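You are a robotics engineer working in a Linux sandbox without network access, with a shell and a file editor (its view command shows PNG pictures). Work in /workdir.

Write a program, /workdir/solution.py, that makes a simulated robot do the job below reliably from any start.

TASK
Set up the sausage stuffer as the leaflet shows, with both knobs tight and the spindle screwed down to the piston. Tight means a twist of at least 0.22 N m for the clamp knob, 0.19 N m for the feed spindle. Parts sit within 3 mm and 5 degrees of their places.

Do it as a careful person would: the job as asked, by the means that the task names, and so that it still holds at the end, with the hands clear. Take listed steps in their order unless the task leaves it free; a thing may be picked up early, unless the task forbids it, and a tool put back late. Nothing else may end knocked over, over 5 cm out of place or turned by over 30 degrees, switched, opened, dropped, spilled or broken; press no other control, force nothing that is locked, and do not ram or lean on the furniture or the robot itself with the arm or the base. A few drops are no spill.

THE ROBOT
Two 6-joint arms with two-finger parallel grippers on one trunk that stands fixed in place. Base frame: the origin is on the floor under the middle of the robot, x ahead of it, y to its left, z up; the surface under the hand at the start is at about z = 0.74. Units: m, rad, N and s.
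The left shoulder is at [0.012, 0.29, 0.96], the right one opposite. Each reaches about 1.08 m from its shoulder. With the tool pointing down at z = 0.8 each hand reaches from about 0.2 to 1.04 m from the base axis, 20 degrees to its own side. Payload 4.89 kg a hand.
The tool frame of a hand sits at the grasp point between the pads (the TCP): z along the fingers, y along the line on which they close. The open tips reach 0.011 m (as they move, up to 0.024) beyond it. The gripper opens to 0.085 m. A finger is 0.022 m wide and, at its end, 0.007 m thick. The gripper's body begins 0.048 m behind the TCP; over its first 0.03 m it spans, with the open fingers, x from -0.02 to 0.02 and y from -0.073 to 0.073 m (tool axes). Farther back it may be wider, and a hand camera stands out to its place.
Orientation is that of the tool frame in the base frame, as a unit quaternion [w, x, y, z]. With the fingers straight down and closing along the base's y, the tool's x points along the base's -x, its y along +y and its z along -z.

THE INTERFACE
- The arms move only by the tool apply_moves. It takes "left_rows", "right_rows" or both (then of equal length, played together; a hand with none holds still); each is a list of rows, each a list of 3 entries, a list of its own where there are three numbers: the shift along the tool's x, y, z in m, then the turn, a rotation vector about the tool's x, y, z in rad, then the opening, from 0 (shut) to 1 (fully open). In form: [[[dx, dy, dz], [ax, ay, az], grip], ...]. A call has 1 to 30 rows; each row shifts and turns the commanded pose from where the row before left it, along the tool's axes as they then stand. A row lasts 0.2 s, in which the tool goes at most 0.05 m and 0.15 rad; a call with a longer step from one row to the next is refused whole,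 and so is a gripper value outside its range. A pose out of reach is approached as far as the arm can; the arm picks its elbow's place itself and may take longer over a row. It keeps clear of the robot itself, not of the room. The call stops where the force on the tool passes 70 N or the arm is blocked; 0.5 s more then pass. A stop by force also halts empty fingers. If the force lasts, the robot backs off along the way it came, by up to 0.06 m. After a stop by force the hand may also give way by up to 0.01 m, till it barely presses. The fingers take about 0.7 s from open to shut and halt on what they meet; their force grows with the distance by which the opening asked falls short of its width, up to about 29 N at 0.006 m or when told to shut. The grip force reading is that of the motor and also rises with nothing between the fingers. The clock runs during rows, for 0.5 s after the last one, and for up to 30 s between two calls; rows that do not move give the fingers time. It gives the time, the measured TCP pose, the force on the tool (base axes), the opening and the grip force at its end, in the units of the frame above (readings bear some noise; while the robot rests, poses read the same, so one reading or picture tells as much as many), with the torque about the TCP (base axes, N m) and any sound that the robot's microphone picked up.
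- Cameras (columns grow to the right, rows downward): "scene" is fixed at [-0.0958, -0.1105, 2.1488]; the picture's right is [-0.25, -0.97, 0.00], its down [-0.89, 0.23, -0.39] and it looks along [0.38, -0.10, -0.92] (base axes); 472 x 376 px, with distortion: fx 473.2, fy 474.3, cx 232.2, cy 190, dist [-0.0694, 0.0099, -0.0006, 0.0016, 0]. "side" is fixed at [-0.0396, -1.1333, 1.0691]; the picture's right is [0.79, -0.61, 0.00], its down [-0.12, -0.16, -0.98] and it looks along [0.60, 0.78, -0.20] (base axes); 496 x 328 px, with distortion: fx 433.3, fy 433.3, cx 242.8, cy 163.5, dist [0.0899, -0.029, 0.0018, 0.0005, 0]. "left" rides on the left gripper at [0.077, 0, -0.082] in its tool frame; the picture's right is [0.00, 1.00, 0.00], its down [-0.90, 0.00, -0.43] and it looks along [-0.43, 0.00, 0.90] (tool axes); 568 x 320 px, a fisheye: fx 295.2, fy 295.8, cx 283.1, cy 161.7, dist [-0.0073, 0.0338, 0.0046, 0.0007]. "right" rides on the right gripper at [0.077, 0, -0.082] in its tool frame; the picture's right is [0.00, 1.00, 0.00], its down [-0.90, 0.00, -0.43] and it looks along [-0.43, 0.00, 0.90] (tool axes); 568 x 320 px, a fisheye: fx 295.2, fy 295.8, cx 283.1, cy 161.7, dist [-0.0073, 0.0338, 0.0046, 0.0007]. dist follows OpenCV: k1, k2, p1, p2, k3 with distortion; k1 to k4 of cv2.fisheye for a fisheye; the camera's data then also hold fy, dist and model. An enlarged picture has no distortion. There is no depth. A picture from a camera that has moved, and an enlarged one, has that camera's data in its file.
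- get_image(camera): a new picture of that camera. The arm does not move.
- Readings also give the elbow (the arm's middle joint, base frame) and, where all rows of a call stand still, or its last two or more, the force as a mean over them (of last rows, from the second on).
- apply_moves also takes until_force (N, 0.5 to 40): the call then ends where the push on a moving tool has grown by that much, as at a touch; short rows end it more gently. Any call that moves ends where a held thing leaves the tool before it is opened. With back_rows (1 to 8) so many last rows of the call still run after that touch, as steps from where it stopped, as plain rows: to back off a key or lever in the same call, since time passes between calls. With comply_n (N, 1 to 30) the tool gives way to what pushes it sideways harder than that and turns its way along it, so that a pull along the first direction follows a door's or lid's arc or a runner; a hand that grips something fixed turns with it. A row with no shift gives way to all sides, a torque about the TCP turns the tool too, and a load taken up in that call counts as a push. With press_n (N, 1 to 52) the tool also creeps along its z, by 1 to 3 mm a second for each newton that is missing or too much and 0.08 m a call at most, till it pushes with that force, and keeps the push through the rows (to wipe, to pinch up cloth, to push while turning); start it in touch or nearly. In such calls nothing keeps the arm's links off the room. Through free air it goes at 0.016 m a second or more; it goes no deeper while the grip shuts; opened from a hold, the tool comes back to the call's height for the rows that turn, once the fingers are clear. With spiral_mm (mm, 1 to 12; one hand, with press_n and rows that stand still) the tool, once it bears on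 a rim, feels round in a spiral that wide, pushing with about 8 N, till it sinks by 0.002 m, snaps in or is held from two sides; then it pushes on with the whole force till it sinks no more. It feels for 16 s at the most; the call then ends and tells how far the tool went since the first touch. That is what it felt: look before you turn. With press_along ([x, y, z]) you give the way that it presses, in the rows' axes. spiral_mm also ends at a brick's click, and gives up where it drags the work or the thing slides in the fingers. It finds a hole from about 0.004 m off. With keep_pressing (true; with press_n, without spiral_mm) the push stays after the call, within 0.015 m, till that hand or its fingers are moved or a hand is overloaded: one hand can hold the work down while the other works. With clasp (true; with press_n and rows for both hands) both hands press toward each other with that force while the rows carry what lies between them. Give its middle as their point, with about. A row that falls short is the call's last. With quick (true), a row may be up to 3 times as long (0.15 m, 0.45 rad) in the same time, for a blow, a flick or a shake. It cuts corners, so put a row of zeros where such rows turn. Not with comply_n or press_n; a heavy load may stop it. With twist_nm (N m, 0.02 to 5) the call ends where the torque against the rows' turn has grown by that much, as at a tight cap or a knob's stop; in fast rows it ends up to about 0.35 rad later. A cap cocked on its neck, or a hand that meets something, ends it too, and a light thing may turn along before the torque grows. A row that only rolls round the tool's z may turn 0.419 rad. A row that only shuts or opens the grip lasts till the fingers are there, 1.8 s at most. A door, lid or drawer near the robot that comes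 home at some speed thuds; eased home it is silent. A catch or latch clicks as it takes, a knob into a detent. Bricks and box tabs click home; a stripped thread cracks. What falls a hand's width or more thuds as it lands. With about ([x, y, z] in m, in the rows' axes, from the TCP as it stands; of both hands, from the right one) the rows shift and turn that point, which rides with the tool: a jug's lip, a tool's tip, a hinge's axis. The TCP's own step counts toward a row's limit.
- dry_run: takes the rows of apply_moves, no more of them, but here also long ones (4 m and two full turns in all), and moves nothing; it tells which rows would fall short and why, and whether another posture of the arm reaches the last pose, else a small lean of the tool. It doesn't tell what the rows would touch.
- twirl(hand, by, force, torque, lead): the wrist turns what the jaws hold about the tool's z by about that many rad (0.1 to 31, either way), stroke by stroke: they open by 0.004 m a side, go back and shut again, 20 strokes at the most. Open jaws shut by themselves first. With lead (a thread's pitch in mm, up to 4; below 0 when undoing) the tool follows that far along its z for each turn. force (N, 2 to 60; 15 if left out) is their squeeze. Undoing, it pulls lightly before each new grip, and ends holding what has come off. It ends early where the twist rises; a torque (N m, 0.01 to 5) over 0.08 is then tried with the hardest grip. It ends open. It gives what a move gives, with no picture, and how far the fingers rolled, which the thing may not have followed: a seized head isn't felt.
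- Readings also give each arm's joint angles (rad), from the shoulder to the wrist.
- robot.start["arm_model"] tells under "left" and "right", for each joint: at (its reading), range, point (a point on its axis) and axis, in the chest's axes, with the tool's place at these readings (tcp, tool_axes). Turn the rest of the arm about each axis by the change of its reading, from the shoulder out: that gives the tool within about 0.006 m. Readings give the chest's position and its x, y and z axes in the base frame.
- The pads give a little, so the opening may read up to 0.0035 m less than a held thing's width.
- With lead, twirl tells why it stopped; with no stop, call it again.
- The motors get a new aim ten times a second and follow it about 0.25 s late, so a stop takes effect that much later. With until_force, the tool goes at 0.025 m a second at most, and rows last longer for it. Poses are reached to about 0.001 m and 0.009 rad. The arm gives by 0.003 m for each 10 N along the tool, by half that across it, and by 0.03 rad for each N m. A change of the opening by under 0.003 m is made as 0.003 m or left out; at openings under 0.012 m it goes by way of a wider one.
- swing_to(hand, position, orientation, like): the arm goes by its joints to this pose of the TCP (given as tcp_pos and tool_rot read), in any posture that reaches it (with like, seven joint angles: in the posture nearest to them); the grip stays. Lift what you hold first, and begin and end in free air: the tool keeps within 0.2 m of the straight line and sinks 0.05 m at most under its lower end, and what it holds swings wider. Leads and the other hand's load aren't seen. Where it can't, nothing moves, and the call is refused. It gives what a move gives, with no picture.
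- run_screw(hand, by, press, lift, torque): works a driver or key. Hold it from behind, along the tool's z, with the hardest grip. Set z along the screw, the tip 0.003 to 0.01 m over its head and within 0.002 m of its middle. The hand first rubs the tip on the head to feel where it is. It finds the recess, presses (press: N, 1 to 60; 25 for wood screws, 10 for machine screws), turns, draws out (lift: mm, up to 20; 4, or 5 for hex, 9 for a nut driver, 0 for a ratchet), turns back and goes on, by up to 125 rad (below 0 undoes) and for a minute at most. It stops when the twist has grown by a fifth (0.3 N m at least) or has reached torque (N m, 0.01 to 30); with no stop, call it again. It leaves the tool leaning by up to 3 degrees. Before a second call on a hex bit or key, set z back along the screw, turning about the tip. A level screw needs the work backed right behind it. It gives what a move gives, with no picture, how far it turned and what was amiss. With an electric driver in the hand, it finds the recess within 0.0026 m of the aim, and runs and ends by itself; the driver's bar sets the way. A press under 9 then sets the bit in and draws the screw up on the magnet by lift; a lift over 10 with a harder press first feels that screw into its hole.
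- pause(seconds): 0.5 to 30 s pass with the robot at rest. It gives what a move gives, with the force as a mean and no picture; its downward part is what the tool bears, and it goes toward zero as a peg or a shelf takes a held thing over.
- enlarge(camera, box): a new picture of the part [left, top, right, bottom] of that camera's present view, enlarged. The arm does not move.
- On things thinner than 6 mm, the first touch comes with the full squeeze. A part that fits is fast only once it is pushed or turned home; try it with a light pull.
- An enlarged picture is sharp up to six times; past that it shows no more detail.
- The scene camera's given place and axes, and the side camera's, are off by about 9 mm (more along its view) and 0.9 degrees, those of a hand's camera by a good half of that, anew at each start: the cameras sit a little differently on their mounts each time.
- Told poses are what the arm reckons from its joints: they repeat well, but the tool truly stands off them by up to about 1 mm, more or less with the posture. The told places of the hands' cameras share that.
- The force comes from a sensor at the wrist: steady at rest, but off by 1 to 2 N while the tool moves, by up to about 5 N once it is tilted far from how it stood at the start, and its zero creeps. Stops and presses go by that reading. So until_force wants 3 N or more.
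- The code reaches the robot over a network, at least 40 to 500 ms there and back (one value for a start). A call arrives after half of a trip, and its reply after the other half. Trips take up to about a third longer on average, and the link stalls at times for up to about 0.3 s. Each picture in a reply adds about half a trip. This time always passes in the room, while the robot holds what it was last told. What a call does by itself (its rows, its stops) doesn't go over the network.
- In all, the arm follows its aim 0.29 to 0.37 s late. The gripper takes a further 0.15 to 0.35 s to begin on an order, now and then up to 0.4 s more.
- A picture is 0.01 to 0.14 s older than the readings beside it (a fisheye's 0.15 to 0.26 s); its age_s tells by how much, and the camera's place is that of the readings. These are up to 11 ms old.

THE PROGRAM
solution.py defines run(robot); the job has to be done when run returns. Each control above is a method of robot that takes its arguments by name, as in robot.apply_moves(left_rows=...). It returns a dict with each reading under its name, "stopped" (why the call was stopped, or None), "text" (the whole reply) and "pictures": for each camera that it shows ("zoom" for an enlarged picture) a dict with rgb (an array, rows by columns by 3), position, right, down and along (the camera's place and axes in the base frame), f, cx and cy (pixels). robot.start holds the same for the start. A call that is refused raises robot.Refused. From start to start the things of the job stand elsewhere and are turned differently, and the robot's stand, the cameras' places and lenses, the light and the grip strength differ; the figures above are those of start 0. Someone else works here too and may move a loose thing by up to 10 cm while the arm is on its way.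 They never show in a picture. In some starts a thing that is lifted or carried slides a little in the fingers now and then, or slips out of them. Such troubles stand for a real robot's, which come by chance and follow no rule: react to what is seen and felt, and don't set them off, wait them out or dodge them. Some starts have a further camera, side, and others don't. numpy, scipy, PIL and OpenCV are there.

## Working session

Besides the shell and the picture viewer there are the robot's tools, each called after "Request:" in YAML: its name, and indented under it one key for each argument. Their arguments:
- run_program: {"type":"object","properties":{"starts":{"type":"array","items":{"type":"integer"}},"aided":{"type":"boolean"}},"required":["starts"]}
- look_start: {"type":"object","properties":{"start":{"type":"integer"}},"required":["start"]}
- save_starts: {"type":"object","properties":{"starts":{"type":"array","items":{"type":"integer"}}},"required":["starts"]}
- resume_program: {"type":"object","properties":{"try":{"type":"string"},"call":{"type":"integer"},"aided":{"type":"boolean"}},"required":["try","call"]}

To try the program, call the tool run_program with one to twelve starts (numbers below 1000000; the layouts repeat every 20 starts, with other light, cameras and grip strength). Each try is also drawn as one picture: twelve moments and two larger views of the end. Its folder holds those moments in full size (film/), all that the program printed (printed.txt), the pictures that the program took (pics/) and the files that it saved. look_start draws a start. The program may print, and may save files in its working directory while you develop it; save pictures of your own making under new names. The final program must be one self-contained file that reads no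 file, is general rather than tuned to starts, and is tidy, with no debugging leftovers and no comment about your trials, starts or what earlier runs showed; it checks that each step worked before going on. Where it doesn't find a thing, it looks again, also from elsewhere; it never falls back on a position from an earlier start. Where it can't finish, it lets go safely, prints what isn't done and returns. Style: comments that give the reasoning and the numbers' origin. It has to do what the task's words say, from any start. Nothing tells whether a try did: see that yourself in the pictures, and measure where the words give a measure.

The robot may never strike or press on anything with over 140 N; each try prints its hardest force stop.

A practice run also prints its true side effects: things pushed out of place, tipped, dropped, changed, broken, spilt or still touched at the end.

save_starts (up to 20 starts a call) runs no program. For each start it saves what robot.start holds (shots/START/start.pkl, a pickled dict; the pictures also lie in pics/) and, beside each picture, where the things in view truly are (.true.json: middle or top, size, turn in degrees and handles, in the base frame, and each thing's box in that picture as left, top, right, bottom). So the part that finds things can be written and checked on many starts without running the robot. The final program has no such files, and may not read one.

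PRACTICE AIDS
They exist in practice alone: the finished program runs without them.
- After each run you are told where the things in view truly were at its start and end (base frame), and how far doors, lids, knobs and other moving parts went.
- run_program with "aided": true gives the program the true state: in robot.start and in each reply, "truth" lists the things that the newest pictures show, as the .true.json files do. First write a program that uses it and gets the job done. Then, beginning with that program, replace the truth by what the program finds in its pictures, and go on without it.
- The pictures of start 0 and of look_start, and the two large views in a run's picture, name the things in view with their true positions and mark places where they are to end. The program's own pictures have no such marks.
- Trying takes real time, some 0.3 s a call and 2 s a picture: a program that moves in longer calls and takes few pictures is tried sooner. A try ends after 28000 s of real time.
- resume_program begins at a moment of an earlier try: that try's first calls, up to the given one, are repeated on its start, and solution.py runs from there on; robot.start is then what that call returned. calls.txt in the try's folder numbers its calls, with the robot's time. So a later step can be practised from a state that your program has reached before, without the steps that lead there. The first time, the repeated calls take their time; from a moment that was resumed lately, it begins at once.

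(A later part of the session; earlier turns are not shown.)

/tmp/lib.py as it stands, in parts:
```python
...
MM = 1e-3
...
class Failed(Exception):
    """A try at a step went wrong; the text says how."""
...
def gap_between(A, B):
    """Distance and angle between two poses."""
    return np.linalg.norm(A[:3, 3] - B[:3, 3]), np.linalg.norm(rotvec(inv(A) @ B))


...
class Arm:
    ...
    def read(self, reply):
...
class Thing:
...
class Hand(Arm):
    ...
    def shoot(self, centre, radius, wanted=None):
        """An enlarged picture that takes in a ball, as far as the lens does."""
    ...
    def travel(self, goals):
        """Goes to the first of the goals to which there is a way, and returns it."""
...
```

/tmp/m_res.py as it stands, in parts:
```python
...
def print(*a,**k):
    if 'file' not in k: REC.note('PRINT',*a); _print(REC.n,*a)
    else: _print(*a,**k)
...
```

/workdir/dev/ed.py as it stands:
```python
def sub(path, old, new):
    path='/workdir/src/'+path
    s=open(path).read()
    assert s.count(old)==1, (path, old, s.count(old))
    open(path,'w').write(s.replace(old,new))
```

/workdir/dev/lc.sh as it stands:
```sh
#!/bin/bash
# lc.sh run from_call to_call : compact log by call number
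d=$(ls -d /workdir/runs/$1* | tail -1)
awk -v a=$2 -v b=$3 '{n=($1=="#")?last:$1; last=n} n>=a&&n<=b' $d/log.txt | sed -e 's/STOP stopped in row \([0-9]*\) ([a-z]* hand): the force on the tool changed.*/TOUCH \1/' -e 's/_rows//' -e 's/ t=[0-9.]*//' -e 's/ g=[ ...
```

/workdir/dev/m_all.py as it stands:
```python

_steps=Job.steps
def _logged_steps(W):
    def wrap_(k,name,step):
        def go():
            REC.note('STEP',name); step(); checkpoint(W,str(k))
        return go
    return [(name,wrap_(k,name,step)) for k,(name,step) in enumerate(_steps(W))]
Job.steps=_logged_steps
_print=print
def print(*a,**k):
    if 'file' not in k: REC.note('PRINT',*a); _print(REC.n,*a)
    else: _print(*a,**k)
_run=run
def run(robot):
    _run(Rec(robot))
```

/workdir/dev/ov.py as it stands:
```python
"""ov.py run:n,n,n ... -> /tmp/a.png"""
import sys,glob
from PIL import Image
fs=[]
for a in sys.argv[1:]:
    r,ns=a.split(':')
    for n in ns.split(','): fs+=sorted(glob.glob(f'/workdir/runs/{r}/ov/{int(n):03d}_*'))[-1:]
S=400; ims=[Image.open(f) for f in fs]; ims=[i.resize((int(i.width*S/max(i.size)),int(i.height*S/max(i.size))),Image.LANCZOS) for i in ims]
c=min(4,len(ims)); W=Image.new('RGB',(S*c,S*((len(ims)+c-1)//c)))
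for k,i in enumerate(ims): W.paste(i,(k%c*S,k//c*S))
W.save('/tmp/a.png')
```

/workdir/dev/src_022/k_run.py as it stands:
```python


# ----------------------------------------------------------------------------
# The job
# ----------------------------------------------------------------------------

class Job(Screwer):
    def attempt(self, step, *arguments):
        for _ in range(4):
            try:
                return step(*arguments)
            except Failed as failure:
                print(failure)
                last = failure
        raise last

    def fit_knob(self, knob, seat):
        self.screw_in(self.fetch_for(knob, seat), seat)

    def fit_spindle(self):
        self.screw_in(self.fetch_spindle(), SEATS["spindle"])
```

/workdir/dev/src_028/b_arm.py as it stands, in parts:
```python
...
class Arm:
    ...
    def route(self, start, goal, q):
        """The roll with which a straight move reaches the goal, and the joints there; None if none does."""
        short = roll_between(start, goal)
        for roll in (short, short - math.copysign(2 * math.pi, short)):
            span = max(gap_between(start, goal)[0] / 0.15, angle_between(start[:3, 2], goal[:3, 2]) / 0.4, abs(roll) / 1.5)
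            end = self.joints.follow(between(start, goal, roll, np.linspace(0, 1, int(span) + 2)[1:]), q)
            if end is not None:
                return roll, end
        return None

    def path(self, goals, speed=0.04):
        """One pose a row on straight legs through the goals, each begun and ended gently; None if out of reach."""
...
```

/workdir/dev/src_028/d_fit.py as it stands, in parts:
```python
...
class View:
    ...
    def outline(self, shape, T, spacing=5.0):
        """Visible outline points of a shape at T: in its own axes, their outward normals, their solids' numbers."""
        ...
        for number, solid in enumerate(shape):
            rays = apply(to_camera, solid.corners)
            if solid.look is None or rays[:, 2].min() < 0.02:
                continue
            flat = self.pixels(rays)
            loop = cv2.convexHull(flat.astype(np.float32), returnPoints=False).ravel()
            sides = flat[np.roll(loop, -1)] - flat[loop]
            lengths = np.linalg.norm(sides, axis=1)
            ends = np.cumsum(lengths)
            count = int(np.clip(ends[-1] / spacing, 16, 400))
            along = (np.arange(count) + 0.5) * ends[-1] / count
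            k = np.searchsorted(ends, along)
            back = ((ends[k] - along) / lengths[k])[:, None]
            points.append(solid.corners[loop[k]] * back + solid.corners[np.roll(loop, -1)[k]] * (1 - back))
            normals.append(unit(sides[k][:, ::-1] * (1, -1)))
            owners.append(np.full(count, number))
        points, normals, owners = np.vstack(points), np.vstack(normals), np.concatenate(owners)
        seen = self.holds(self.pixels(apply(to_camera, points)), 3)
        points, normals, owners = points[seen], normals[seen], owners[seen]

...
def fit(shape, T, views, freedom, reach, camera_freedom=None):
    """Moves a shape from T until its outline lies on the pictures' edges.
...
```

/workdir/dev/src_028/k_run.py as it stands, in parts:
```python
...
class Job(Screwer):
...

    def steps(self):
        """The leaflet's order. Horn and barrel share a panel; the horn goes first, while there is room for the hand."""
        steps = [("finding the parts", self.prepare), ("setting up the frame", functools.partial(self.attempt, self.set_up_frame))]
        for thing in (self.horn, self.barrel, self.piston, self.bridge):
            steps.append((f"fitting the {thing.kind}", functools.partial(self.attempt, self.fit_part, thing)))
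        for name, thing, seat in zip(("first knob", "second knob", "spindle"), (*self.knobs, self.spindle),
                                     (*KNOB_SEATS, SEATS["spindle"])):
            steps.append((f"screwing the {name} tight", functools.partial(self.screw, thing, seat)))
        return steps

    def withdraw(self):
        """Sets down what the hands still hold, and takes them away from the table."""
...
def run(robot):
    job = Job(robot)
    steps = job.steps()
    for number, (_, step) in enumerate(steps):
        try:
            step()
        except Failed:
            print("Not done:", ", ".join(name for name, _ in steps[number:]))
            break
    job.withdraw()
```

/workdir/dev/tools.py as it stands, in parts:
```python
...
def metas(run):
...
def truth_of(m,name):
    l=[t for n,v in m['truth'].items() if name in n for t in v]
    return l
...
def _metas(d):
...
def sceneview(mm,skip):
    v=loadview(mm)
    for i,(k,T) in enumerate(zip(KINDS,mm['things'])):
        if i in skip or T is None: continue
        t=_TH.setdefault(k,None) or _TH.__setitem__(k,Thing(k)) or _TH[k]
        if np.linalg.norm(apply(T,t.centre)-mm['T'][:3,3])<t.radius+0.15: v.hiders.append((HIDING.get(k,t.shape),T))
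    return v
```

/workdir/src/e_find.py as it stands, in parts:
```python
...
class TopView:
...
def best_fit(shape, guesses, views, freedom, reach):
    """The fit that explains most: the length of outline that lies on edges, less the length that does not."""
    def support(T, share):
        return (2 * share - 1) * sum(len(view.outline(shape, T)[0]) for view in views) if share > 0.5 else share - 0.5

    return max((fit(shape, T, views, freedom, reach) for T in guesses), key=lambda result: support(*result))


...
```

```bash
cd /workdir && grep -E "PRINT|STEP" runs/029_start23/log.txt; W=150 dev/lc.sh 029_start23 0 260 | grep -vE "sight_frame" | head -60
```

```text
   # STEP fitting the bridge
   # STEP screwing the first knob tight
   # STEP screwing the second knob tight
   # STEP screwing the spindle tight
   # STEP fitting the bridge
170 mv left=13 p=[0.75,0.0066,0.907] F=[0.31,-0.24,0.44] M=[-0.01,0.05,0.02] gap=0.0851 q6=-0.166  
   # fit 171 check 0.89 d [2.45, 8.53, 16.04, 89.51, -13.1, -12.69]
173 mv left=17 p=[0.7485,0.0076,0.9179] F=[-0.04,-0.11,0.04] M=[-0.04,-0.04,-0.02] gap=0.0851 q6=-1.738  
   # fit 174 check 0.85 d [0.08, -2.36, 12.29, -177.21, 1.33, -0.03]
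   # fit 174 check 0.77 d [-0.01, 1.3, 12.73, 176.71, -0.81, -0.18]
176 mv left=8 p=[0.7381,-0.0187,0.8243] F=[0.1,-0.04,0.55] M=[-0.03,0.0,0.0] gap=0.0851 q6=-1.513  
   # fit 177 check 0.81 d [2.14, -0.05, 0.35, -0.47, 0.04, -0.21]
   # fit 177 check 0.77 d [-2.01, -0.61, -0.2, 0.27, -0.01, 0.38]
178 mv left=5 p=[0.7378,-0.0187,0.8143] F=[-0.01,-0.35,0.67] M=[0.05,-0.05,0.02] gap=0.034 q6=-1.513  
179 mv left=13 until_force=6 p=[0.7383,-0.0191,0.7744] F=[0.1,-0.3,0.7] M=[0.01,0.01,-0.01] gap=0.034 q6=-1.513  
180 mv left=3 p=[0.7382,-0.0192,0.7746] F=[0.2,0.12,1.12] M=[-0.02,0.04,0.03] gap=0.0141 q6=-1.51  
181 mv left=9 p=[0.7383,-0.0193,0.8245] F=[-0.06,0.02,-2.51] M=[-0.09,0.0,-0.01] gap=0.0141 q6=-1.511  
   # fit 182 measure_hold 0.78 d [5.42, 0.01, -1.25, 0.07, -0.87, 0.06]
   # fit 182 measure_hold 0.77 d [0.94, 0.08, -0.43, 0.07, -0.12, -0.02]
184 mv left=23 p=[0.4661,-0.2282,0.9717] F=[-2.1,0.87,-3.35] M=[-0.25,-0.1,0.12] gap=0.0141 q6=-2.321  
   # fit 185 measure_hold 0.78 d [-2.25, -0.03, 0.61, 0.08, 0.51, 0.16]
   # fit 185 measure_hold 0.78 d [1.4, 0.09, -0.57, 0.12, -0.2, -0.02]
187 mv right=29 p=[0.5196,-0.3247,1.0437] F=[1.28,-0.8,2.27] M=[-0.03,0.14,0.18] gap=0.054 q6=2.546  
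188 mv right=9 p=[0.5196,-0.2822,1.0012] F=[1.37,-0.84,2.87] M=[-0.08,0.14,0.17] gap=0.054 q6=2.653  
189 mv right=12 until_force=6 p=[0.52,-0.2539,0.9736] F=[0.8,-0.7,2.9] M=[-0.12,0.08,0.11] gap=0.054 q6=2.73  
190 mv right=3 p=[0.5203,-0.2544,0.9733] F=[0.36,-1.91,2.72] M=[-0.12,-0.07,0.32] gap=0.034 q6=2.726  
191 mv left=3 p=[0.4659,-0.2285,0.972] F=[-1.68,1.52,-1.74] M=[-0.31,-0.19,0.19] gap=0.0255 q6=-2.321  
192 mv left=6 p=[0.4658,-0.196,1.0042] F=[-2.3,0.7,-1.4] M=[-0.26,-0.23,0.2] gap=0.0255 q6=-2.367  
194 mv left=29 p=[0.4202,0.444,1.1979] F=[0.23,-0.17,0.04] M=[0.05,0.0,0.01] gap=0.0255 q6=-0.445  
196 mv right=30 p=[0.6002,-0.0229,0.9861] F=[0.4,-0.4,-0.8] M=[0.01,0.11,0.03] gap=0.034 q6=-0.124  
197 mv right=12 p=[0.6238,0.0425,0.9662] F=[0.15,0.3,-1.53] M=[-0.07,-0.02,0.02] gap=0.034 q6=-1.04  
   # fit 198 measure_hold 0.87 d [-4.76, 0.3, 1.12, -0.55, 0.12, -0.6]
   # fit 198 measure_hold 0.84 d [-0.89, 0.17, 0.98, 0.1, -0.31, 0.08]
200 mv right=3 p=[0.6248,0.0371,0.9591] F=[0.13,0.44,-1.32] M=[-0.08,0.0,0.03] gap=0.034 q6=-1.047  
201 mv right=14 until_force=4 p=[0.6244,0.0376,0.9521] F=[-0.7,0.8,-1.0] M=[-0.08,0.01,0.09] gap=0.034 q6=-1.037  
202 mv right=19 until_force=6 p=[0.6245,0.0373,0.9292] F=[-0.3,1.1,-0.9] M=[-0.09,0.01,0.06] gap=0.034 q6=-1.037 TOUCH 17
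   # fit 203 measure_hold 0.83 d [0.4, 0.01, -0.48, 0.02, 0.08, 0.04]
   # fit 203 measure_hold 0.81 d [-0.19, 0.05, 0.17, 0.13, -0.02, 0.0]
204 mv right=3 p=[0.6245,0.0374,0.9293] F=[-0.01,0.73,0.54] M=[-0.1,-0.01,0.02] gap=0.0466 q6=-1.037  
205 mv right=6 p=[0.6244,0.037,0.974] F=[0.8,0.5,0.1] M=[-0.05,0.1,0.01] gap=0.0466 q6=-1.037  
   # fit 207 check 0.94 d [0.22, 0.08, -0.03, 0.0, 0.04, 0.05]
208 pause seconds=0.5 p=[0.6244,0.037,0.9739] F=[0.61,0.46,0.18] M=[-0.07,0.1,0.0] gap=0.0462 q6=-1.037  
   # CHECKPOINT 5 208
   # STEP screwing the first knob tight
210 mv right=16 p=[0.413,-0.3045,0.9095] F=[0.08,0.01,0.47] M=[-0.02,0.01,0.01] gap=0.0851 q6=-0.372  
   # fit 211 check 0.93 d [-0.27, 0.23, -0.67, 0.0, -0.0, -3.02]
213 mv right=9 p=[0.4129,-0.3044,0.8198] F=[0.43,-0.08,0.87] M=[0.04,0.04,0.03] gap=0.0851 q6=0.18  
   # fit 214 check 0.99 d [0.33, -0.27, -1.18, 0.0, -0.0, 0.01]
   # fit 214 check 0.96 d [-0.42, 0.19, -0.51, -0.0, -0.01, -0.04]
215 mv right=5 p=[0.4115,-0.3047,0.8096] F=[0.44,0.06,1.1] M=[-0.01,0.05,0.02] gap=0.0511 q6=0.19  
216 mv right=13 until_force=6 p=[0.4119,-0.3047,0.7694] F=[-0.6,0.3,1.2] M=[-0.04,-0.11,0.02] gap=0.0511 q6=0.19  
217 mv right=3 p=[0.412,-0.3047,0.7695] F=[-0.49,0.34,1.28] M=[-0.03,-0.09,0.01] gap=0.0311 q6=0.19  
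218 mv right=9 p=[0.4117,-0.3044,0.8189] F=[0.39,0.4,0.3] M=[-0.07,0.04,0.01] gap=0.0311 q6=0.19  
220 mv right=30 p=[0.5888,-0.0539,0.9801] F=[0.0,0.0,0.6] M=[0.01,-0.02,0.02] gap=0.0311 q6=-2.182  
221 mv right=8 p=[0.6225,-0.0064,0.969] F=[-0.2,0.01,0.77] M=[0.04,-0.06,0.0] gap=0.0311 q6=-2.672  
   # fit 222 measure_hold 0.97 d [-0.45, 0.0, 1.16, -0.02, 0.23, 0.05]
   # fit 222 measure_hold 0.97 d [0.05, -0.01, 0.04, -0.04, -0.24, 0.02]
224 mv right=3 p=[0.6247,-0.0066,0.961] F=[0.18,-0.06,0.59] M=[0.01,0.0,0.02] gap=0.0311 q6=-2.674  
225 mv right=12 p=[0.6246,-0.0065,0.9614] F=[0.07,0.03,0.78] M=[-0.01,0.04,0.02] gap=0.0311 q6=-2.674  
226 mv right=8 p=[0.6249,-0.0064,0.9619] F=[0.55,0.54,0.98] M=[-0.06,0.06,0.0] gap=0.0311 q6=-2.674  
227 mv right=8 p=[0.6241,-0.0059,0.9622] F=[-0.07,0.4,0.49] M=[-0.04,-0.03,0.01] gap=0.0311 q6=-2.672  
228 mv right=8 p=[0.6241,-0.0058,0.9623] F=[0.28,0.69,0.93] M=[-0.12,0.01,0.01] gap=0.0311 q6=-2.672  
229 mv right=12 until_force=4 p=[0.6239,-0.0061,0.9569] F=[-2.5,0.6,3.2] M=[0.02,0.1,0.02] gap=0.0311 q6=-2.674  
230 mv right=9 until_force=4 p=[0.6233,-0.0065,0.9532] F=[0.0,0.4,1.1] M=[-0.04,0.08,0.03] gap=0.0311 q6=-2.674 TOUCH 4
```

```bash
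cd /workdir && python dev/ov.py 029_start23:174,182,198,207 && python - <<'E'
exec(open('/workdir/dev/tools.py').read())
m=metas('029_start23'); print(truth_of(m[max(m)],'bridge'))
E
```

```text
[{'name': 'bridge', 'centre': [0.625, 0.062, 0.909], 'size': [0.176, 0.034, 0.014], 'yaw': 88.0, 'tilt': 0, 'foot_top_z': [0.902, 0.916]}]
```

View /tmp/a.png

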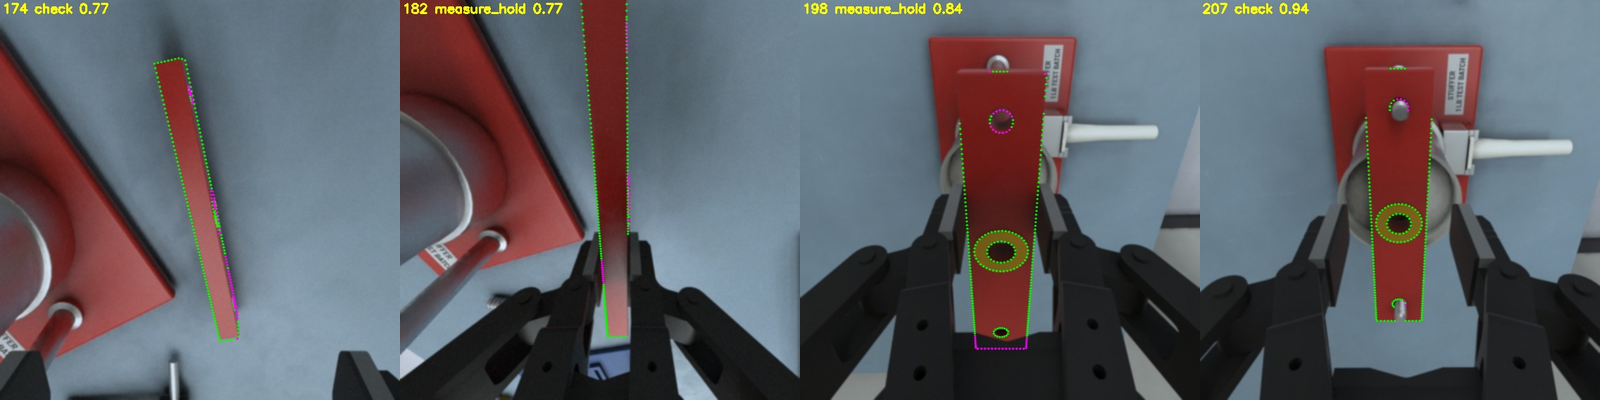

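```bash
cd /workdir && cat > /tmp/e.py <<'E'
exec(open('/workdir/dev/ed.py').read())
sub('b_arm.py','''        for roll in (short, short - math.copysign(2 * math.pi, short)):''','''        for roll in sorted((short, short - 2 * math.pi, short + 2 * math.pi), key=abs):''')
sub('d_fit.py','''            ends = np.cumsum(lengths)
''','''            ends = np.cumsum(lengths)
            if cv2.contourArea(flat[loop].astype(np.float32)) < 1.5 * ends[-1]:
                continue        # under 4 px wide, as a mark seen edge on is
''')
sub('e_find.py','''    """The fit that explains most: the length of outline that lies on edges, less the length that does not."""
''','''    """The fit that explains most: the length of outline that lies on edges, less the length that does not.

    The first guess is the likeliest, so another has to do better by 3 %.
    """
''')
sub('e_find.py','''    return max((fit(shape, T, views, freedom, reach) for T in guesses), key=lambda result: support(*result))
''','''    results = [fit(shape, T, views, freedom, reach) for T in guesses]
    return max(results, key=lambda result: support(*result) * (1.03 if result is results[0] else 1))
''')
E
python /tmp/e.py; cat > /tmp/v.py <<'E'
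exec(open('/workdir/dev/tools.py').read())
names={5:'horn',2:'barrel',4:'piston',3:'bridge',7:'knob',8:'knob'}
for d in sorted(glob.glob('/workdir/runs/02[78]_*')):
    if not os.path.exists(d+'/ck_8.pkl') and not d.endswith('31'): continue
    m=_metas(d); ns=[int(l.split()[2]) for l in open(d+'/log.txt') if 'sight_frame' in l]; mm=m[ns[-1]]; o=[]
    for i,k in names.items():
        v=sceneview(mm,[i]); t=Thing(k,mm['things'][i]); T,s=t.fit([v],0.003)
        o.append(f'{k} {s:.2f} n{len(v.outline(t.shape,t.T)[0])} d{gap_between(T,t.T)[0]/MM:.1f}')
    print(d[-11:],' | '.join(o))
E
python /tmp/v.py
```

```text
/027_start0 horn 1.00 n89 d0.7 | barrel 0.49 n134 d0.4 | piston 0.52 n57 d2.2 | bridge 0.66 n208 d0.9 | knob 0.71 n65 d0.4 | knob 0.71 n55 d1.1
027_start10 horn 0.84 n65 d1.9 | barrel 0.46 n126 d0.6 | piston 0.86 n35 d2.5 | bridge 0.96 n183 d0.4 | knob 0.70 n70 d0.4 | knob 0.65 n46 d1.0
027_start13 horn 1.00 n105 d0.8 | barrel 0.52 n119 d0.5 | piston 0.60 n24 d1.3 | bridge 0.89 n177 d0.7 | knob 0.67 n70 d1.7 | knob 0.66 n45 d1.8
027_start17 horn 1.00 n98 d1.6 | barrel 0.52 n149 d0.6 | piston 0.52 n64 d3.2 | bridge 0.53 n198 d1.6 | knob 0.63 n67 d0.5 | knob 0.77 n53 d0.7
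027_start18 horn 1.00 n105 d0.6 | barrel 0.51 n138 d0.6 | piston 0.00 n21 d0.0 | bridge 0.93 n164 d1.0 | knob 0.67 n69 d0.8 | knob 0.74 n44 d0.7
027_start19 horn 0.99 n79 d0.2 | barrel 0.48 n131 d0.6 | piston 0.74 n23 d0.9 | bridge 0.91 n187 d0.2 | knob 0.75 n67 d0.6 | knob 0.74 n57 d1.4
/027_start4 horn 1.00 n51 d1.2 | barrel 0.43 n118 d0.9 | piston 0.71 n14 d2.1 | bridge 0.94 n176 d0.5 | knob 0.73 n66 d0.7 | knob 0.66 n56 d1.5
/027_start7 horn 0.98 n62 d1.6 | barrel 0.46 n127 d0.8 | piston 0.44 n27 d1.2 | bridge 0.92 n176 d0.9 | knob 0.73 n45 d1.4 | knob 0.66 n70 d0.7
028_start21 horn 0.99 n82 d0.4 | barrel 0.50 n144 d0.2 | piston 0.39 n31 d1.4 | bridge 0.93 n152 d2.6 | knob 0.64 n69 d1.2 | knob 0.74 n33 d0.4
028_start22 horn 1.00 n77 d1.5 | barrel 0.44 n142 d0.4 | piston 0.58 n43 d3.4 | bridge 0.93 n150 d2.5 | knob 0.79 n27 d0.4 | knob 0.67 n69 d1.4
028_start25 horn 0.96 n55 d2.5 | barrel 0.45 n121 d0.9 | piston 0.59 n56 d3.4 | bridge 0.71 n218 d0.7 | knob 0.72 n64 d1.5 | knob 0.69 n45 d1.2
028_start26 horn 0.97 n63 d0.8 | barrel 0.48 n126 d1.1 | piston 0.70 n34 d1.8 | bridge 0.92 n182 d0.7 | knob 0.77 n43 d1.3 | knob 0.65 n72 d0.9
028_start28 horn 1.00 n104 d1.8 | barrel 0.50 n140 d0.5 | piston 0.63 n40 d3.3 | bridge 0.94 n155 d0.5 | knob 0.64 n69 d0.9 | knob 0.62 n43 d1.0
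028_start29 horn 0.98 n104 d2.2 | barrel 0.50 n145 d0.6 | piston 0.36 n63 d2.5 | bridge 0.58 n186 d0.8 | knob 0.75 n53 d0.9 | knob 0.78 n67 d1.2
028_start31 horn 1.00 n48 d1.2 | barrel 0.07 n135 d1.1 | piston 0.29 n27 d3.2 | bridge 0.92 n173 d0.7 | knob 0.60 n57 d1.8 | knob 0.75 n67 d0.3
028_start32 horn 0.96 n81 d0.7 | barrel 0.50 n115 d0.6 | piston 0.92 n34 d2.6 | bridge 0.96 n192 d0.7 | knob 0.70 n57 d1.2 | knob 0.77 n66 d0.7
028_start34 horn 1.00 n66 d1.1 | barrel 0.49 n125 d0.3 | piston 0.56 n18 d2.0 | bridge 0.95 n201 d0.3 | knob 0.75 n64 d0.7 | knob 0.50 n60 d0.7
028_start35 horn 1.00 n82 d0.6 | barrel 0.48 n142 d0.2 | piston 0.64 n40 d1.5 | bridge 0.74 n150 d2.0 | knob 0.74 n31 d0.7 | knob 0.64 n70 d0.5
028_start36 horn 1.00 n15 d0.2 | barrel 0.51 n127 d0.5 | piston 0.98 n32 d1.9 | bridge 0.96 n164 d0.3 | knob 0.68 n60 d1.2 | knob 0.70 n63 d0.5
```

```bash
cd /workdir && cat > /tmp/e.py <<'E'
exec(open('/workdir/dev/ed.py').read())
sub('k_run.py','''    def steps(self):''','''    def inspect(self):
        """A last look at the parts, in case later work has knocked one off.

        They now shade each other, so a quarter of an outline counts as seen; the piston lies too deep even for that.
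        """
        hand = min(self.hands, key=lambda hand: np.linalg.norm(hand.position - self.frame.middle))
        for thing in (self.horn, self.barrel, self.bridge, *self.knobs):
            lookouts = self.lookouts(hand, thing, 0.2)
            for number in range(3):
                if number:
                    hand.travel(lookouts)
                if thing.fit([hand.shoot(thing.middle, thing.radius + 0.025, thing)], 0.003)[1] > 0.25:
                    break
            else:
                raise Failed(f"the {thing.kind} is no longer in its place")

    def steps(self):''')
sub('k_run.py','''        return steps

''','''        return steps + [("checking the result", self.inspect)]

''')
sub('k_run.py','''        except Failed:
            print("Not done:", ", ".join(name for name, _ in steps[number:]))''','''        except (Failed, robot.Refused) as failure:
            print(f"Giving up, since {failure}. Not done: {', '.join(name for name, _ in steps[number:])}.")''')
E
python /tmp/e.py; ./b.sh dev/m_all.py; cp -r src dev/src_030
```

```text
1937 solution.py
```

Request:
run_program:
  starts: [31,44,47,53,40,41,42,43,45,46,48,49]
  aided: true

```text
start 31: the program ran to its end; ended at 972 s after 439 calls; force stops 0; side effects: none; picture: runs/030_start31/film.png
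truly, at the start (base frame, m): stuffer frame middle [0.56, -0.004, 0.834], turned -178.0 degrees; stuffing horn middle [0.779, -0.089, 0.753], turned 89.0 degrees; filled barrel middle [0.787, 0.127, 0.79], turned 25.0 degrees; piston middle [0.714, 0.313, 0.756], turned 107.0 degrees; bridge middle [0.514, 0.185, 0.747], turned 171.0 degrees; clamp knob middle [0.463, -0.359, 0.75], turned 177.0 degrees; clamp knob middle [0.77, -0.309, 0.75], turned -110.0 degrees; feed spindle middle [0.668, -0.473, 0.752], turned 116.0 degrees; drying board middle [0.6, -0.22, 0.759], turned -90.0 degrees
truly, at the end (base frame, m): stuffer frame middle [0.56, -0.004, 0.834], turned -178.0 degrees; stuffing horn middle [0.555, 0.117, 0.774], turned -178.0 degrees; filled barrel middle [0.561, -0.009, 0.842], turned 8.0 degrees; piston middle [0.561, -0.009, 0.88], turned 70.0 degrees; bridge middle [0.561, -0.009, 0.909], turned -178.0 degrees; clamp knob middle [0.491, -0.012, 0.926], turned 8.0 degrees; clamp knob middle [0.631, -0.006, 0.926], turned 52.0 degrees; feed spindle middle [0.561, -0.009, 0.951], turned -28.0 degrees
54 Try 1: the bridge was moved.

start 44: the program ran to its end; ended at 1058 s after 446 calls; force stops 0; side effects: none; picture: runs/030_start44/film.png
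truly, at the start (base frame, m): stuffer frame middle [0.806, 0.016, 0.834], turned -107.0 degrees; stuffing horn middle [0.617, -0.302, 0.753], turned -88.0 degrees; filled barrel middle [0.565, 0.124, 0.79], turned -165.0 degrees; piston middle [0.87, 0.279, 0.756], turned 158.0 degrees; bridge middle [0.642, 0.29, 0.747], turned -97.0 degrees; clamp knob middle [0.714, -0.353, 0.75], turned -68.0 degrees; clamp knob middle [0.486, -0.256, 0.75], turned -177.0 degrees; feed spindle middle [0.558, -0.026, 0.752], turned 163.0 degrees; drying board middle [0.65, -0.22, 0.759], turned -90.0 degrees
truly, at the end (base frame, m): stuffer frame middle [0.782, 0.029, 0.834], turned -107.0 degrees; stuffing horn middle [0.666, 0.064, 0.774], turned -107.0 degrees; filled barrel middle [0.787, 0.027, 0.842], turned -130.0 degrees; piston middle [0.787, 0.027, 0.88], turned 169.0 degrees; bridge middle [0.787, 0.028, 0.909], turned 73.0 degrees; clamp knob middle [0.766, -0.039, 0.926], turned 71.0 degrees; clamp knob middle [0.807, 0.094, 0.926], turned 7.0 degrees; feed spindle middle [0.787, 0.028, 0.951], turned -18.0 degrees

start 47: the program ran to its end; ended at 1045 s after 493 calls; force stops 0; side effects: none; picture: runs/030_start47/film.png
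truly, at the start (base frame, m): stuffer frame middle [0.782, 0.029, 0.834], turned 3.0 degrees; stuffing horn middle [0.669, -0.443, 0.753], turned 153.0 degrees; filled barrel middle [0.574, -0.09, 0.79], turned 65.0 degrees; piston middle [0.771, 0.273, 0.756], turned -74.0 degrees; bridge middle [0.596, 0.282, 0.747], turned 28.0 degrees; clamp knob middle [0.765, -0.493, 0.75], turned -38.0 degrees; clamp knob middle [0.878, -0.208, 0.75], turned -162.0 degrees; feed spindle middle [0.752, -0.178, 0.752], turned -78.0 degrees; drying board middle [0.7, -0.245, 0.759], turned -90.0 degrees
truly, at the end (base frame, m): stuffer frame middle [0.758, 0.043, 0.834], turned 1.0 degrees; stuffing horn middle [0.76, -0.078, 0.774], turned 1.0 degrees; filled barrel middle [0.757, 0.047, 0.842], turned 67.0 degrees; piston middle [0.757, 0.047, 0.88], turned -93.0 degrees; bridge middle [0.758, 0.048, 0.909], turned 1.0 degrees; clamp knob middle [0.687, 0.047, 0.926], turned 142.0 degrees; clamp knob middle [0.827, 0.049, 0.926], turned 8.0 degrees; feed spindle middle [0.758, 0.048, 0.951], turned -9.0 degrees

start 53: the program ran to its end; ended at 1071 s after 474 calls; force stops 0; side effects: none; picture: runs/030_start53/film.png
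truly, at the start (base frame, m): stuffer frame middle [0.783, -0.002, 0.834], turned 178.0 degrees; stuffing horn middle [0.525, -0.09, 0.753], turned -173.0 degrees; filled barrel middle [0.686, 0.159, 0.79], turned 10.0 degrees; piston middle [0.859, 0.195, 0.756], turned -109.0 degrees; bridge middle [0.556, 0.108, 0.747], turned 73.0 degrees; clamp knob middle [0.618, -0.113, 0.75], turned 47.0 degrees; clamp knob middle [0.589, -0.415, 0.75], turned 150.0 degrees; feed spindle middle [0.753, -0.269, 0.752], turned -2.0 degrees; drying board middle [0.613, -0.292, 0.759], turned -75.0 degrees; leaflet middle [0.924, -0.398, 0.873], turned -90.0 degrees
truly, at the end (base frame, m): stuffer frame middle [0.76, 0.009, 0.834], turned -179.0 degrees; stuffing horn middle [0.758, 0.13, 0.774], turned -179.0 degrees; filled barrel middle [0.761, 0.004, 0.842], turned -11.0 degrees; piston middle [0.761, 0.004, 0.88], turned -128.0 degrees; bridge middle [0.761, 0.004, 0.909], turned -179.0 degrees; clamp knob middle [0.83, 0.005, 0.926], turned 167.0 degrees; clamp knob middle [0.69, 0.003, 0.926], turned 7.0 degrees; feed spindle middle [0.761, 0.004, 0.951], turned -9.0 degrees
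208 Try 1: the knob was moved.

start 40: the program ran to its end; ended at 1094 s after 472 calls; force stops 0; side effects: none; picture: runs/030_start40/film.png
truly, at the start (base frame, m): stuffer frame middle [0.484, -0.242, 0.834], turned 177.0 degrees; stuffing horn middle [0.328, -0.534, 0.753], turned -136.0 degrees; filled barrel middle [0.449, -0.044, 0.79], turned -145.0 degrees; piston middle [0.674, -0.023, 0.756], turned 47.0 degrees; bridge middle [0.417, 0.116, 0.747], turned 37.0 degrees; clamp knob middle [0.48, -0.534, 0.75], turned 2.0 degrees; clamp knob middle [0.318, -0.238, 0.75], turned -114.0 degrees; feed spindle middle [0.35, -0.424, 0.766], turned -168.0 degrees; leaflet middle [0.74, -0.588, 0.873], turned -92.0 degrees; drying board middle [0.436, -0.427, 0.759], turned -97.0 degrees
truly, at the end (base frame, m): stuffer frame middle [0.484, -0.242, 0.834], turned 177.0 degrees; stuffing horn middle [0.491, -0.121, 0.774], turned 177.0 degrees; filled barrel middle [0.485, -0.247, 0.842], turned -172.0 degrees; piston middle [0.484, -0.247, 0.88], turned 23.0 degrees; bridge middle [0.484, -0.248, 0.909], turned -3.0 degrees; clamp knob middle [0.554, -0.251, 0.926], turned 158.0 degrees; clamp knob middle [0.414, -0.243, 0.926], turned 20.0 degrees; feed spindle middle [0.309, -0.439, 0.752], turned -175.0 degrees
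367 Try 1: the spindle slipped out of the right hand.
386 Try 2: the fingers met something on their way to the spindle.
415 Try 3: the fingers met something on their way to the spindle.
428 Try 4: the fingers met something on their way to the spindle.
457 Try 5: the fingers met something on their way to the spindle.
470 Try 6: the fingers met something on their way to the spindle.
470 Giving up, since six tries have failed. Not done: screwing the spindle tight, checking the result.

start 41: the program ran to its end; ended at 1067 s after 433 calls; force stops 0; side effects: none; picture: runs/030_start41/film.png
truly, at the start (base frame, m): stuffer frame middle [0.608, 0.093, 0.834], turned 167.0 degrees; stuffing horn middle [0.409, -0.116, 0.757], turned 38.0 degrees; filled barrel middle [0.407, 0.009, 0.79], turned -92.0 degrees; piston middle [0.543, 0.388, 0.756], turned -89.0 degrees; bridge middle [0.393, 0.251, 0.747], turned -112.0 degrees; clamp knob middle [0.666, -0.345, 0.75], turned 65.0 degrees; clamp knob middle [0.636, -0.069, 0.75], turned 67.0 degrees; feed spindle middle [0.388, -0.388, 0.752], turned 63.0 degrees; leaflet middle [0.877, -0.233, 0.873], turned -85.0 degrees; drying board middle [0.5, -0.17, 0.759], turned -90.0 degrees
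truly, at the end (base frame, m): stuffer frame middle [0.608, 0.093, 0.834], turned 167.0 degrees; stuffing horn middle [0.636, 0.211, 0.774], turned 167.0 degrees; filled barrel middle [0.607, 0.088, 0.842], turned -85.0 degrees; piston middle [0.607, 0.088, 0.88], turned -123.0 degrees; bridge middle [0.607, 0.088, 0.909], turned 167.0 degrees; clamp knob middle [0.539, 0.104, 0.926], turned -118.0 degrees; clamp knob middle [0.675, 0.072, 0.926], turned -143.0 degrees; feed spindle middle [0.607, 0.088, 0.951], turned -4.0 degrees

start 42: the program ran to its end; ended at 923 s after 441 calls; force stops 0; side effects: none; picture: runs/030_start42/film.png
truly, at the start (base frame, m): stuffer frame middle [0.611, 0.13, 0.834], turned -8.0 degrees; stuffing horn middle [0.448, -0.008, 0.753], turned -86.0 degrees; filled barrel middle [0.791, 0.251, 0.79], turned -71.0 degrees; piston middle [0.724, 0.482, 0.756], turned 35.0 degrees; bridge middle [0.583, 0.359, 0.747], turned 115.0 degrees; clamp knob middle [0.615, -0.02, 0.75], turned 70.0 degrees; clamp knob middle [0.643, -0.249, 0.75], turned -114.0 degrees; feed spindle middle [0.71, -0.095, 0.755], turned 24.0 degrees; drying board middle [0.6, -0.12, 0.759], turned -90.0 degrees
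truly, at the end (base frame, m): stuffer frame middle [0.611, 0.13, 0.834], turned -8.0 degrees; stuffing horn middle [0.595, 0.01, 0.774], turned -8.0 degrees; filled barrel middle [0.612, 0.135, 0.842], turned -79.0 degrees; piston middle [0.612, 0.134, 0.88], turned 7.0 degrees; bridge middle [0.612, 0.134, 0.909], turned 172.0 degrees; clamp knob middle [0.543, 0.144, 0.926], turned -22.0 degrees; clamp knob middle [0.681, 0.125, 0.926], turned 42.0 degrees; feed spindle middle [0.612, 0.134, 0.951], turned 1.0 degrees

start 43: the program ran to its end; ended at 659 s after 332 calls; force stops 0; side effects: none; picture: runs/030_start43/film.png
truly, at the start (base frame, m): stuffer frame middle [0.619, 0.063, 0.834], turned -91.0 degrees; stuffing horn middle [0.595, -0.279, 0.762], turned -115.0 degrees; filled barrel middle [0.454, -0.06, 0.79], turned 44.0 degrees; piston middle [0.456, 0.079, 0.756], turned 144.0 degrees; bridge middle [0.75, 0.007, 0.747], turned -93.0 degrees; clamp knob middle [0.412, -0.305, 0.75], turned 9.0 degrees; clamp knob middle [0.757, -0.252, 0.75], turned 68.0 degrees; feed spindle middle [0.61, -0.09, 0.752], turned -121.0 degrees; drying board middle [0.598, -0.269, 0.759], turned -97.0 degrees
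truly, at the end (base frame, m): stuffer frame middle [0.619, 0.063, 0.834], turned -91.0 degrees; stuffing horn middle [0.498, 0.066, 0.774], turned -91.0 degrees; filled barrel middle [0.625, 0.064, 0.842], turned 54.0 degrees; piston middle [0.625, 0.063, 0.88], turned 112.0 degrees; bridge middle [0.71, 0.006, 0.755], turned -91.0 degrees; clamp knob middle [0.412, -0.305, 0.75], turned 9.0 degrees; clamp knob middle [0.757, -0.252, 0.75], turned 68.0 degrees; feed spindle middle [0.512, -0.141, 0.752], turned -120.0 degrees
190 Try 1: the bridge slipped out of the left hand.
206 Try 2: the bridge slipped out of the left hand.
258 Try 3: no hand finds a hold on the bridge.
264 Try 4: no hand finds a hold on the bridge.
315 Try 5: no hand finds a hold on the bridge.
330 Try 6: no hand finds a hold on the bridge.
330 Giving up, since six tries have failed. Not done: fitting the bridge, screwing the first knob tight, screwing the second knob tight, screwing the spindle tight, checking the result.

start 45: the program ran to its end; ended at 989 s after 455 calls; force stops 0; side effects: none; picture: runs/030_start45/film.png
truly, at the start (base frame, m): stuffer frame middle [0.72, -0.008, 0.834], turned -6.0 degrees; stuffing horn middle [0.742, -0.166, 0.763], turned -79.0 degrees; filled barrel middle [0.779, 0.181, 0.79], turned -91.0 degrees; piston middle [0.655, 0.28, 0.756], turned 55.0 degrees; bridge middle [0.543, 0.031, 0.747], turned -91.0 degrees; clamp knob middle [0.488, -0.285, 0.75], turned -62.0 degrees; clamp knob middle [0.512, -0.114, 0.75], turned 40.0 degrees; feed spindle middle [0.663, -0.356, 0.752], turned 62.0 degrees; drying board middle [0.712, -0.195, 0.759], turned -92.0 degrees; leaflet middle [0.999, -0.237, 0.873],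 turned -78.0 degrees
truly, at the end (base frame, m): stuffer frame middle [0.72, -0.008, 0.834], turned -6.0 degrees; stuffing horn middle [0.709, -0.128, 0.774], turned -6.0 degrees; filled barrel middle [0.721, -0.003, 0.842], turned -117.0 degrees; piston middle [0.721, -0.003, 0.88], turned 31.0 degrees; bridge middle [0.72, -0.003, 0.909], turned -6.0 degrees; clamp knob middle [0.65, 0.004, 0.926], turned 89.0 degrees; clamp knob middle [0.79, -0.01, 0.926], turned -178.0 degrees; feed spindle middle [0.72, -0.003, 0.951], turned -15.0 degrees
133 Try 1: the piston was moved.

start 46: the program ran to its end; ended at 1442 s after 720 calls; force stops 0; side effects: none; picture: runs/030_start46/film.png
truly, at the start (base frame, m): stuffer frame middle [0.561, 0.054, 0.834], turned 5.0 degrees; stuffing horn middle [0.652, -0.138, 0.761], turned 50.0 degrees; filled barrel middle [0.759, 0.135, 0.79], turned 73.0 degrees; piston middle [0.571, 0.237, 0.756], turned 106.0 degrees; bridge middle [0.546, 0.405, 0.747], turned -32.0 degrees; clamp knob middle [0.541, -0.196, 0.75], turned -106.0 degrees; clamp knob middle [0.519, -0.128, 0.75], turned -16.0 degrees; feed spindle middle [0.771, -0.081, 0.755], turned -156.0 degrees; drying board middle [0.699, -0.154, 0.759], turned -99.0 degrees; leaflet middle [1.028, -0.182, 0.873], turned -86.0 degrees
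truly, at the end (base frame, m): stuffer frame middle [0.561, 0.054, 0.834], turned 5.0 degrees; stuffing horn middle [0.571, -0.066, 0.774], turned 5.0 degrees; filled barrel middle [0.56, 0.059, 0.842], turned 59.0 degrees; piston middle [0.561, 0.059, 0.88], turned 91.0 degrees; bridge middle [0.561, 0.059, 0.909], turned 5.0 degrees; clamp knob middle [0.63, 0.066, 0.926], turned 53.0 degrees; clamp knob middle [0.49, 0.053, 0.926], turned 143.0 degrees; feed spindle middle [0.561, 0.059, 0.951], turned 32.0 degrees
471 Try 1: the spindle does not go into its place.
569 Try 2: the spindle does not go into its place.

start 48: the program ran to its end; ended at 949 s after 442 calls; force stops 0; side effects: none; picture: runs/030_start48/film.png
truly, at the start (base frame, m): stuffer frame middle [0.734, -0.016, 0.834], turned -176.0 degrees; stuffing horn middle [0.655, -0.432, 0.753], turned 141.0 degrees; filled barrel middle [0.735, 0.183, 0.79], turned -23.0 degrees; piston middle [0.84, 0.362, 0.756], turned 66.0 degrees; bridge middle [0.518, 0.01, 0.747], turned -16.0 degrees; clamp knob middle [0.51, -0.132, 0.75], turned 3.0 degrees; clamp knob middle [0.803, -0.196, 0.75], turned 129.0 degrees; feed spindle middle [0.515, -0.392, 0.752], turned 93.0 degrees; drying board middle [0.65, -0.27, 0.759], turned -90.0 degrees
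truly, at the end (base frame, m): stuffer frame middle [0.734, -0.016, 0.834], turned -176.0 degrees; stuffing horn middle [0.725, 0.105, 0.774], turned -176.0 degrees; filled barrel middle [0.734, -0.021, 0.842], turned -40.0 degrees; piston middle [0.734, -0.021, 0.88], turned 50.0 degrees; bridge middle [0.734, -0.021, 0.909], turned 4.0 degrees; clamp knob middle [0.804, -0.016, 0.926], turned 121.0 degrees; clamp knob middle [0.664, -0.026, 0.926], turned -104.0 degrees; feed spindle middle [0.734, -0.021, 0.951], turned -5.0 degrees
54 Try 1: the barrel was moved.

start 49: the program ran to its end; ended at 1209 s after 510 calls; force stops 0; side effects: none; picture: runs/030_start49/film.png
truly, at the start (base frame, m): stuffer frame middle [0.611, -0.055, 0.834], turned -76.0 degrees; stuffing horn middle [0.701, -0.215, 0.755], turned 85.0 degrees; filled barrel middle [0.803, 0.044, 0.79], turned -43.0 degrees; piston middle [0.7, 0.354, 0.756], turned 118.0 degrees; bridge middle [0.601, 0.217, 0.747], turned 89.0 degrees; clamp knob middle [0.731, -0.382, 0.75], turned -40.0 degrees; clamp knob middle [0.673, -0.491, 0.75], turned 92.0 degrees; feed spindle middle [0.855, -0.118, 0.752], turned -124.0 degrees; drying board middle [0.58, -0.268, 0.759], turned -94.0 degrees; leaflet middle [0.898, -0.482, 0.873], turned -93.0 degrees
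truly, at the end (base frame, m): stuffer frame middle [0.611, -0.055, 0.834], turned -77.0 degrees; stuffing horn middle [0.494, -0.083, 0.774], turned -77.0 degrees; filled barrel middle [0.617, -0.054, 0.842], turned -60.0 degrees; piston middle [0.617, -0.054, 0.88], turned 81.0 degrees; bridge middle [0.617, -0.053, 0.909], turned 103.0 degrees; clamp knob middle [0.633, -0.122, 0.926], turned 133.0 degrees; clamp knob middle [0.6, 0.014, 0.926], turned -93.0 degrees; feed spindle middle [0.617, -0.053, 0.951], turned -27.0 degrees
31 Try 1: the frame is not where it was.
46 Try 2: the frame is not where it was.
77 Try 3: the frame is not where it was.
```

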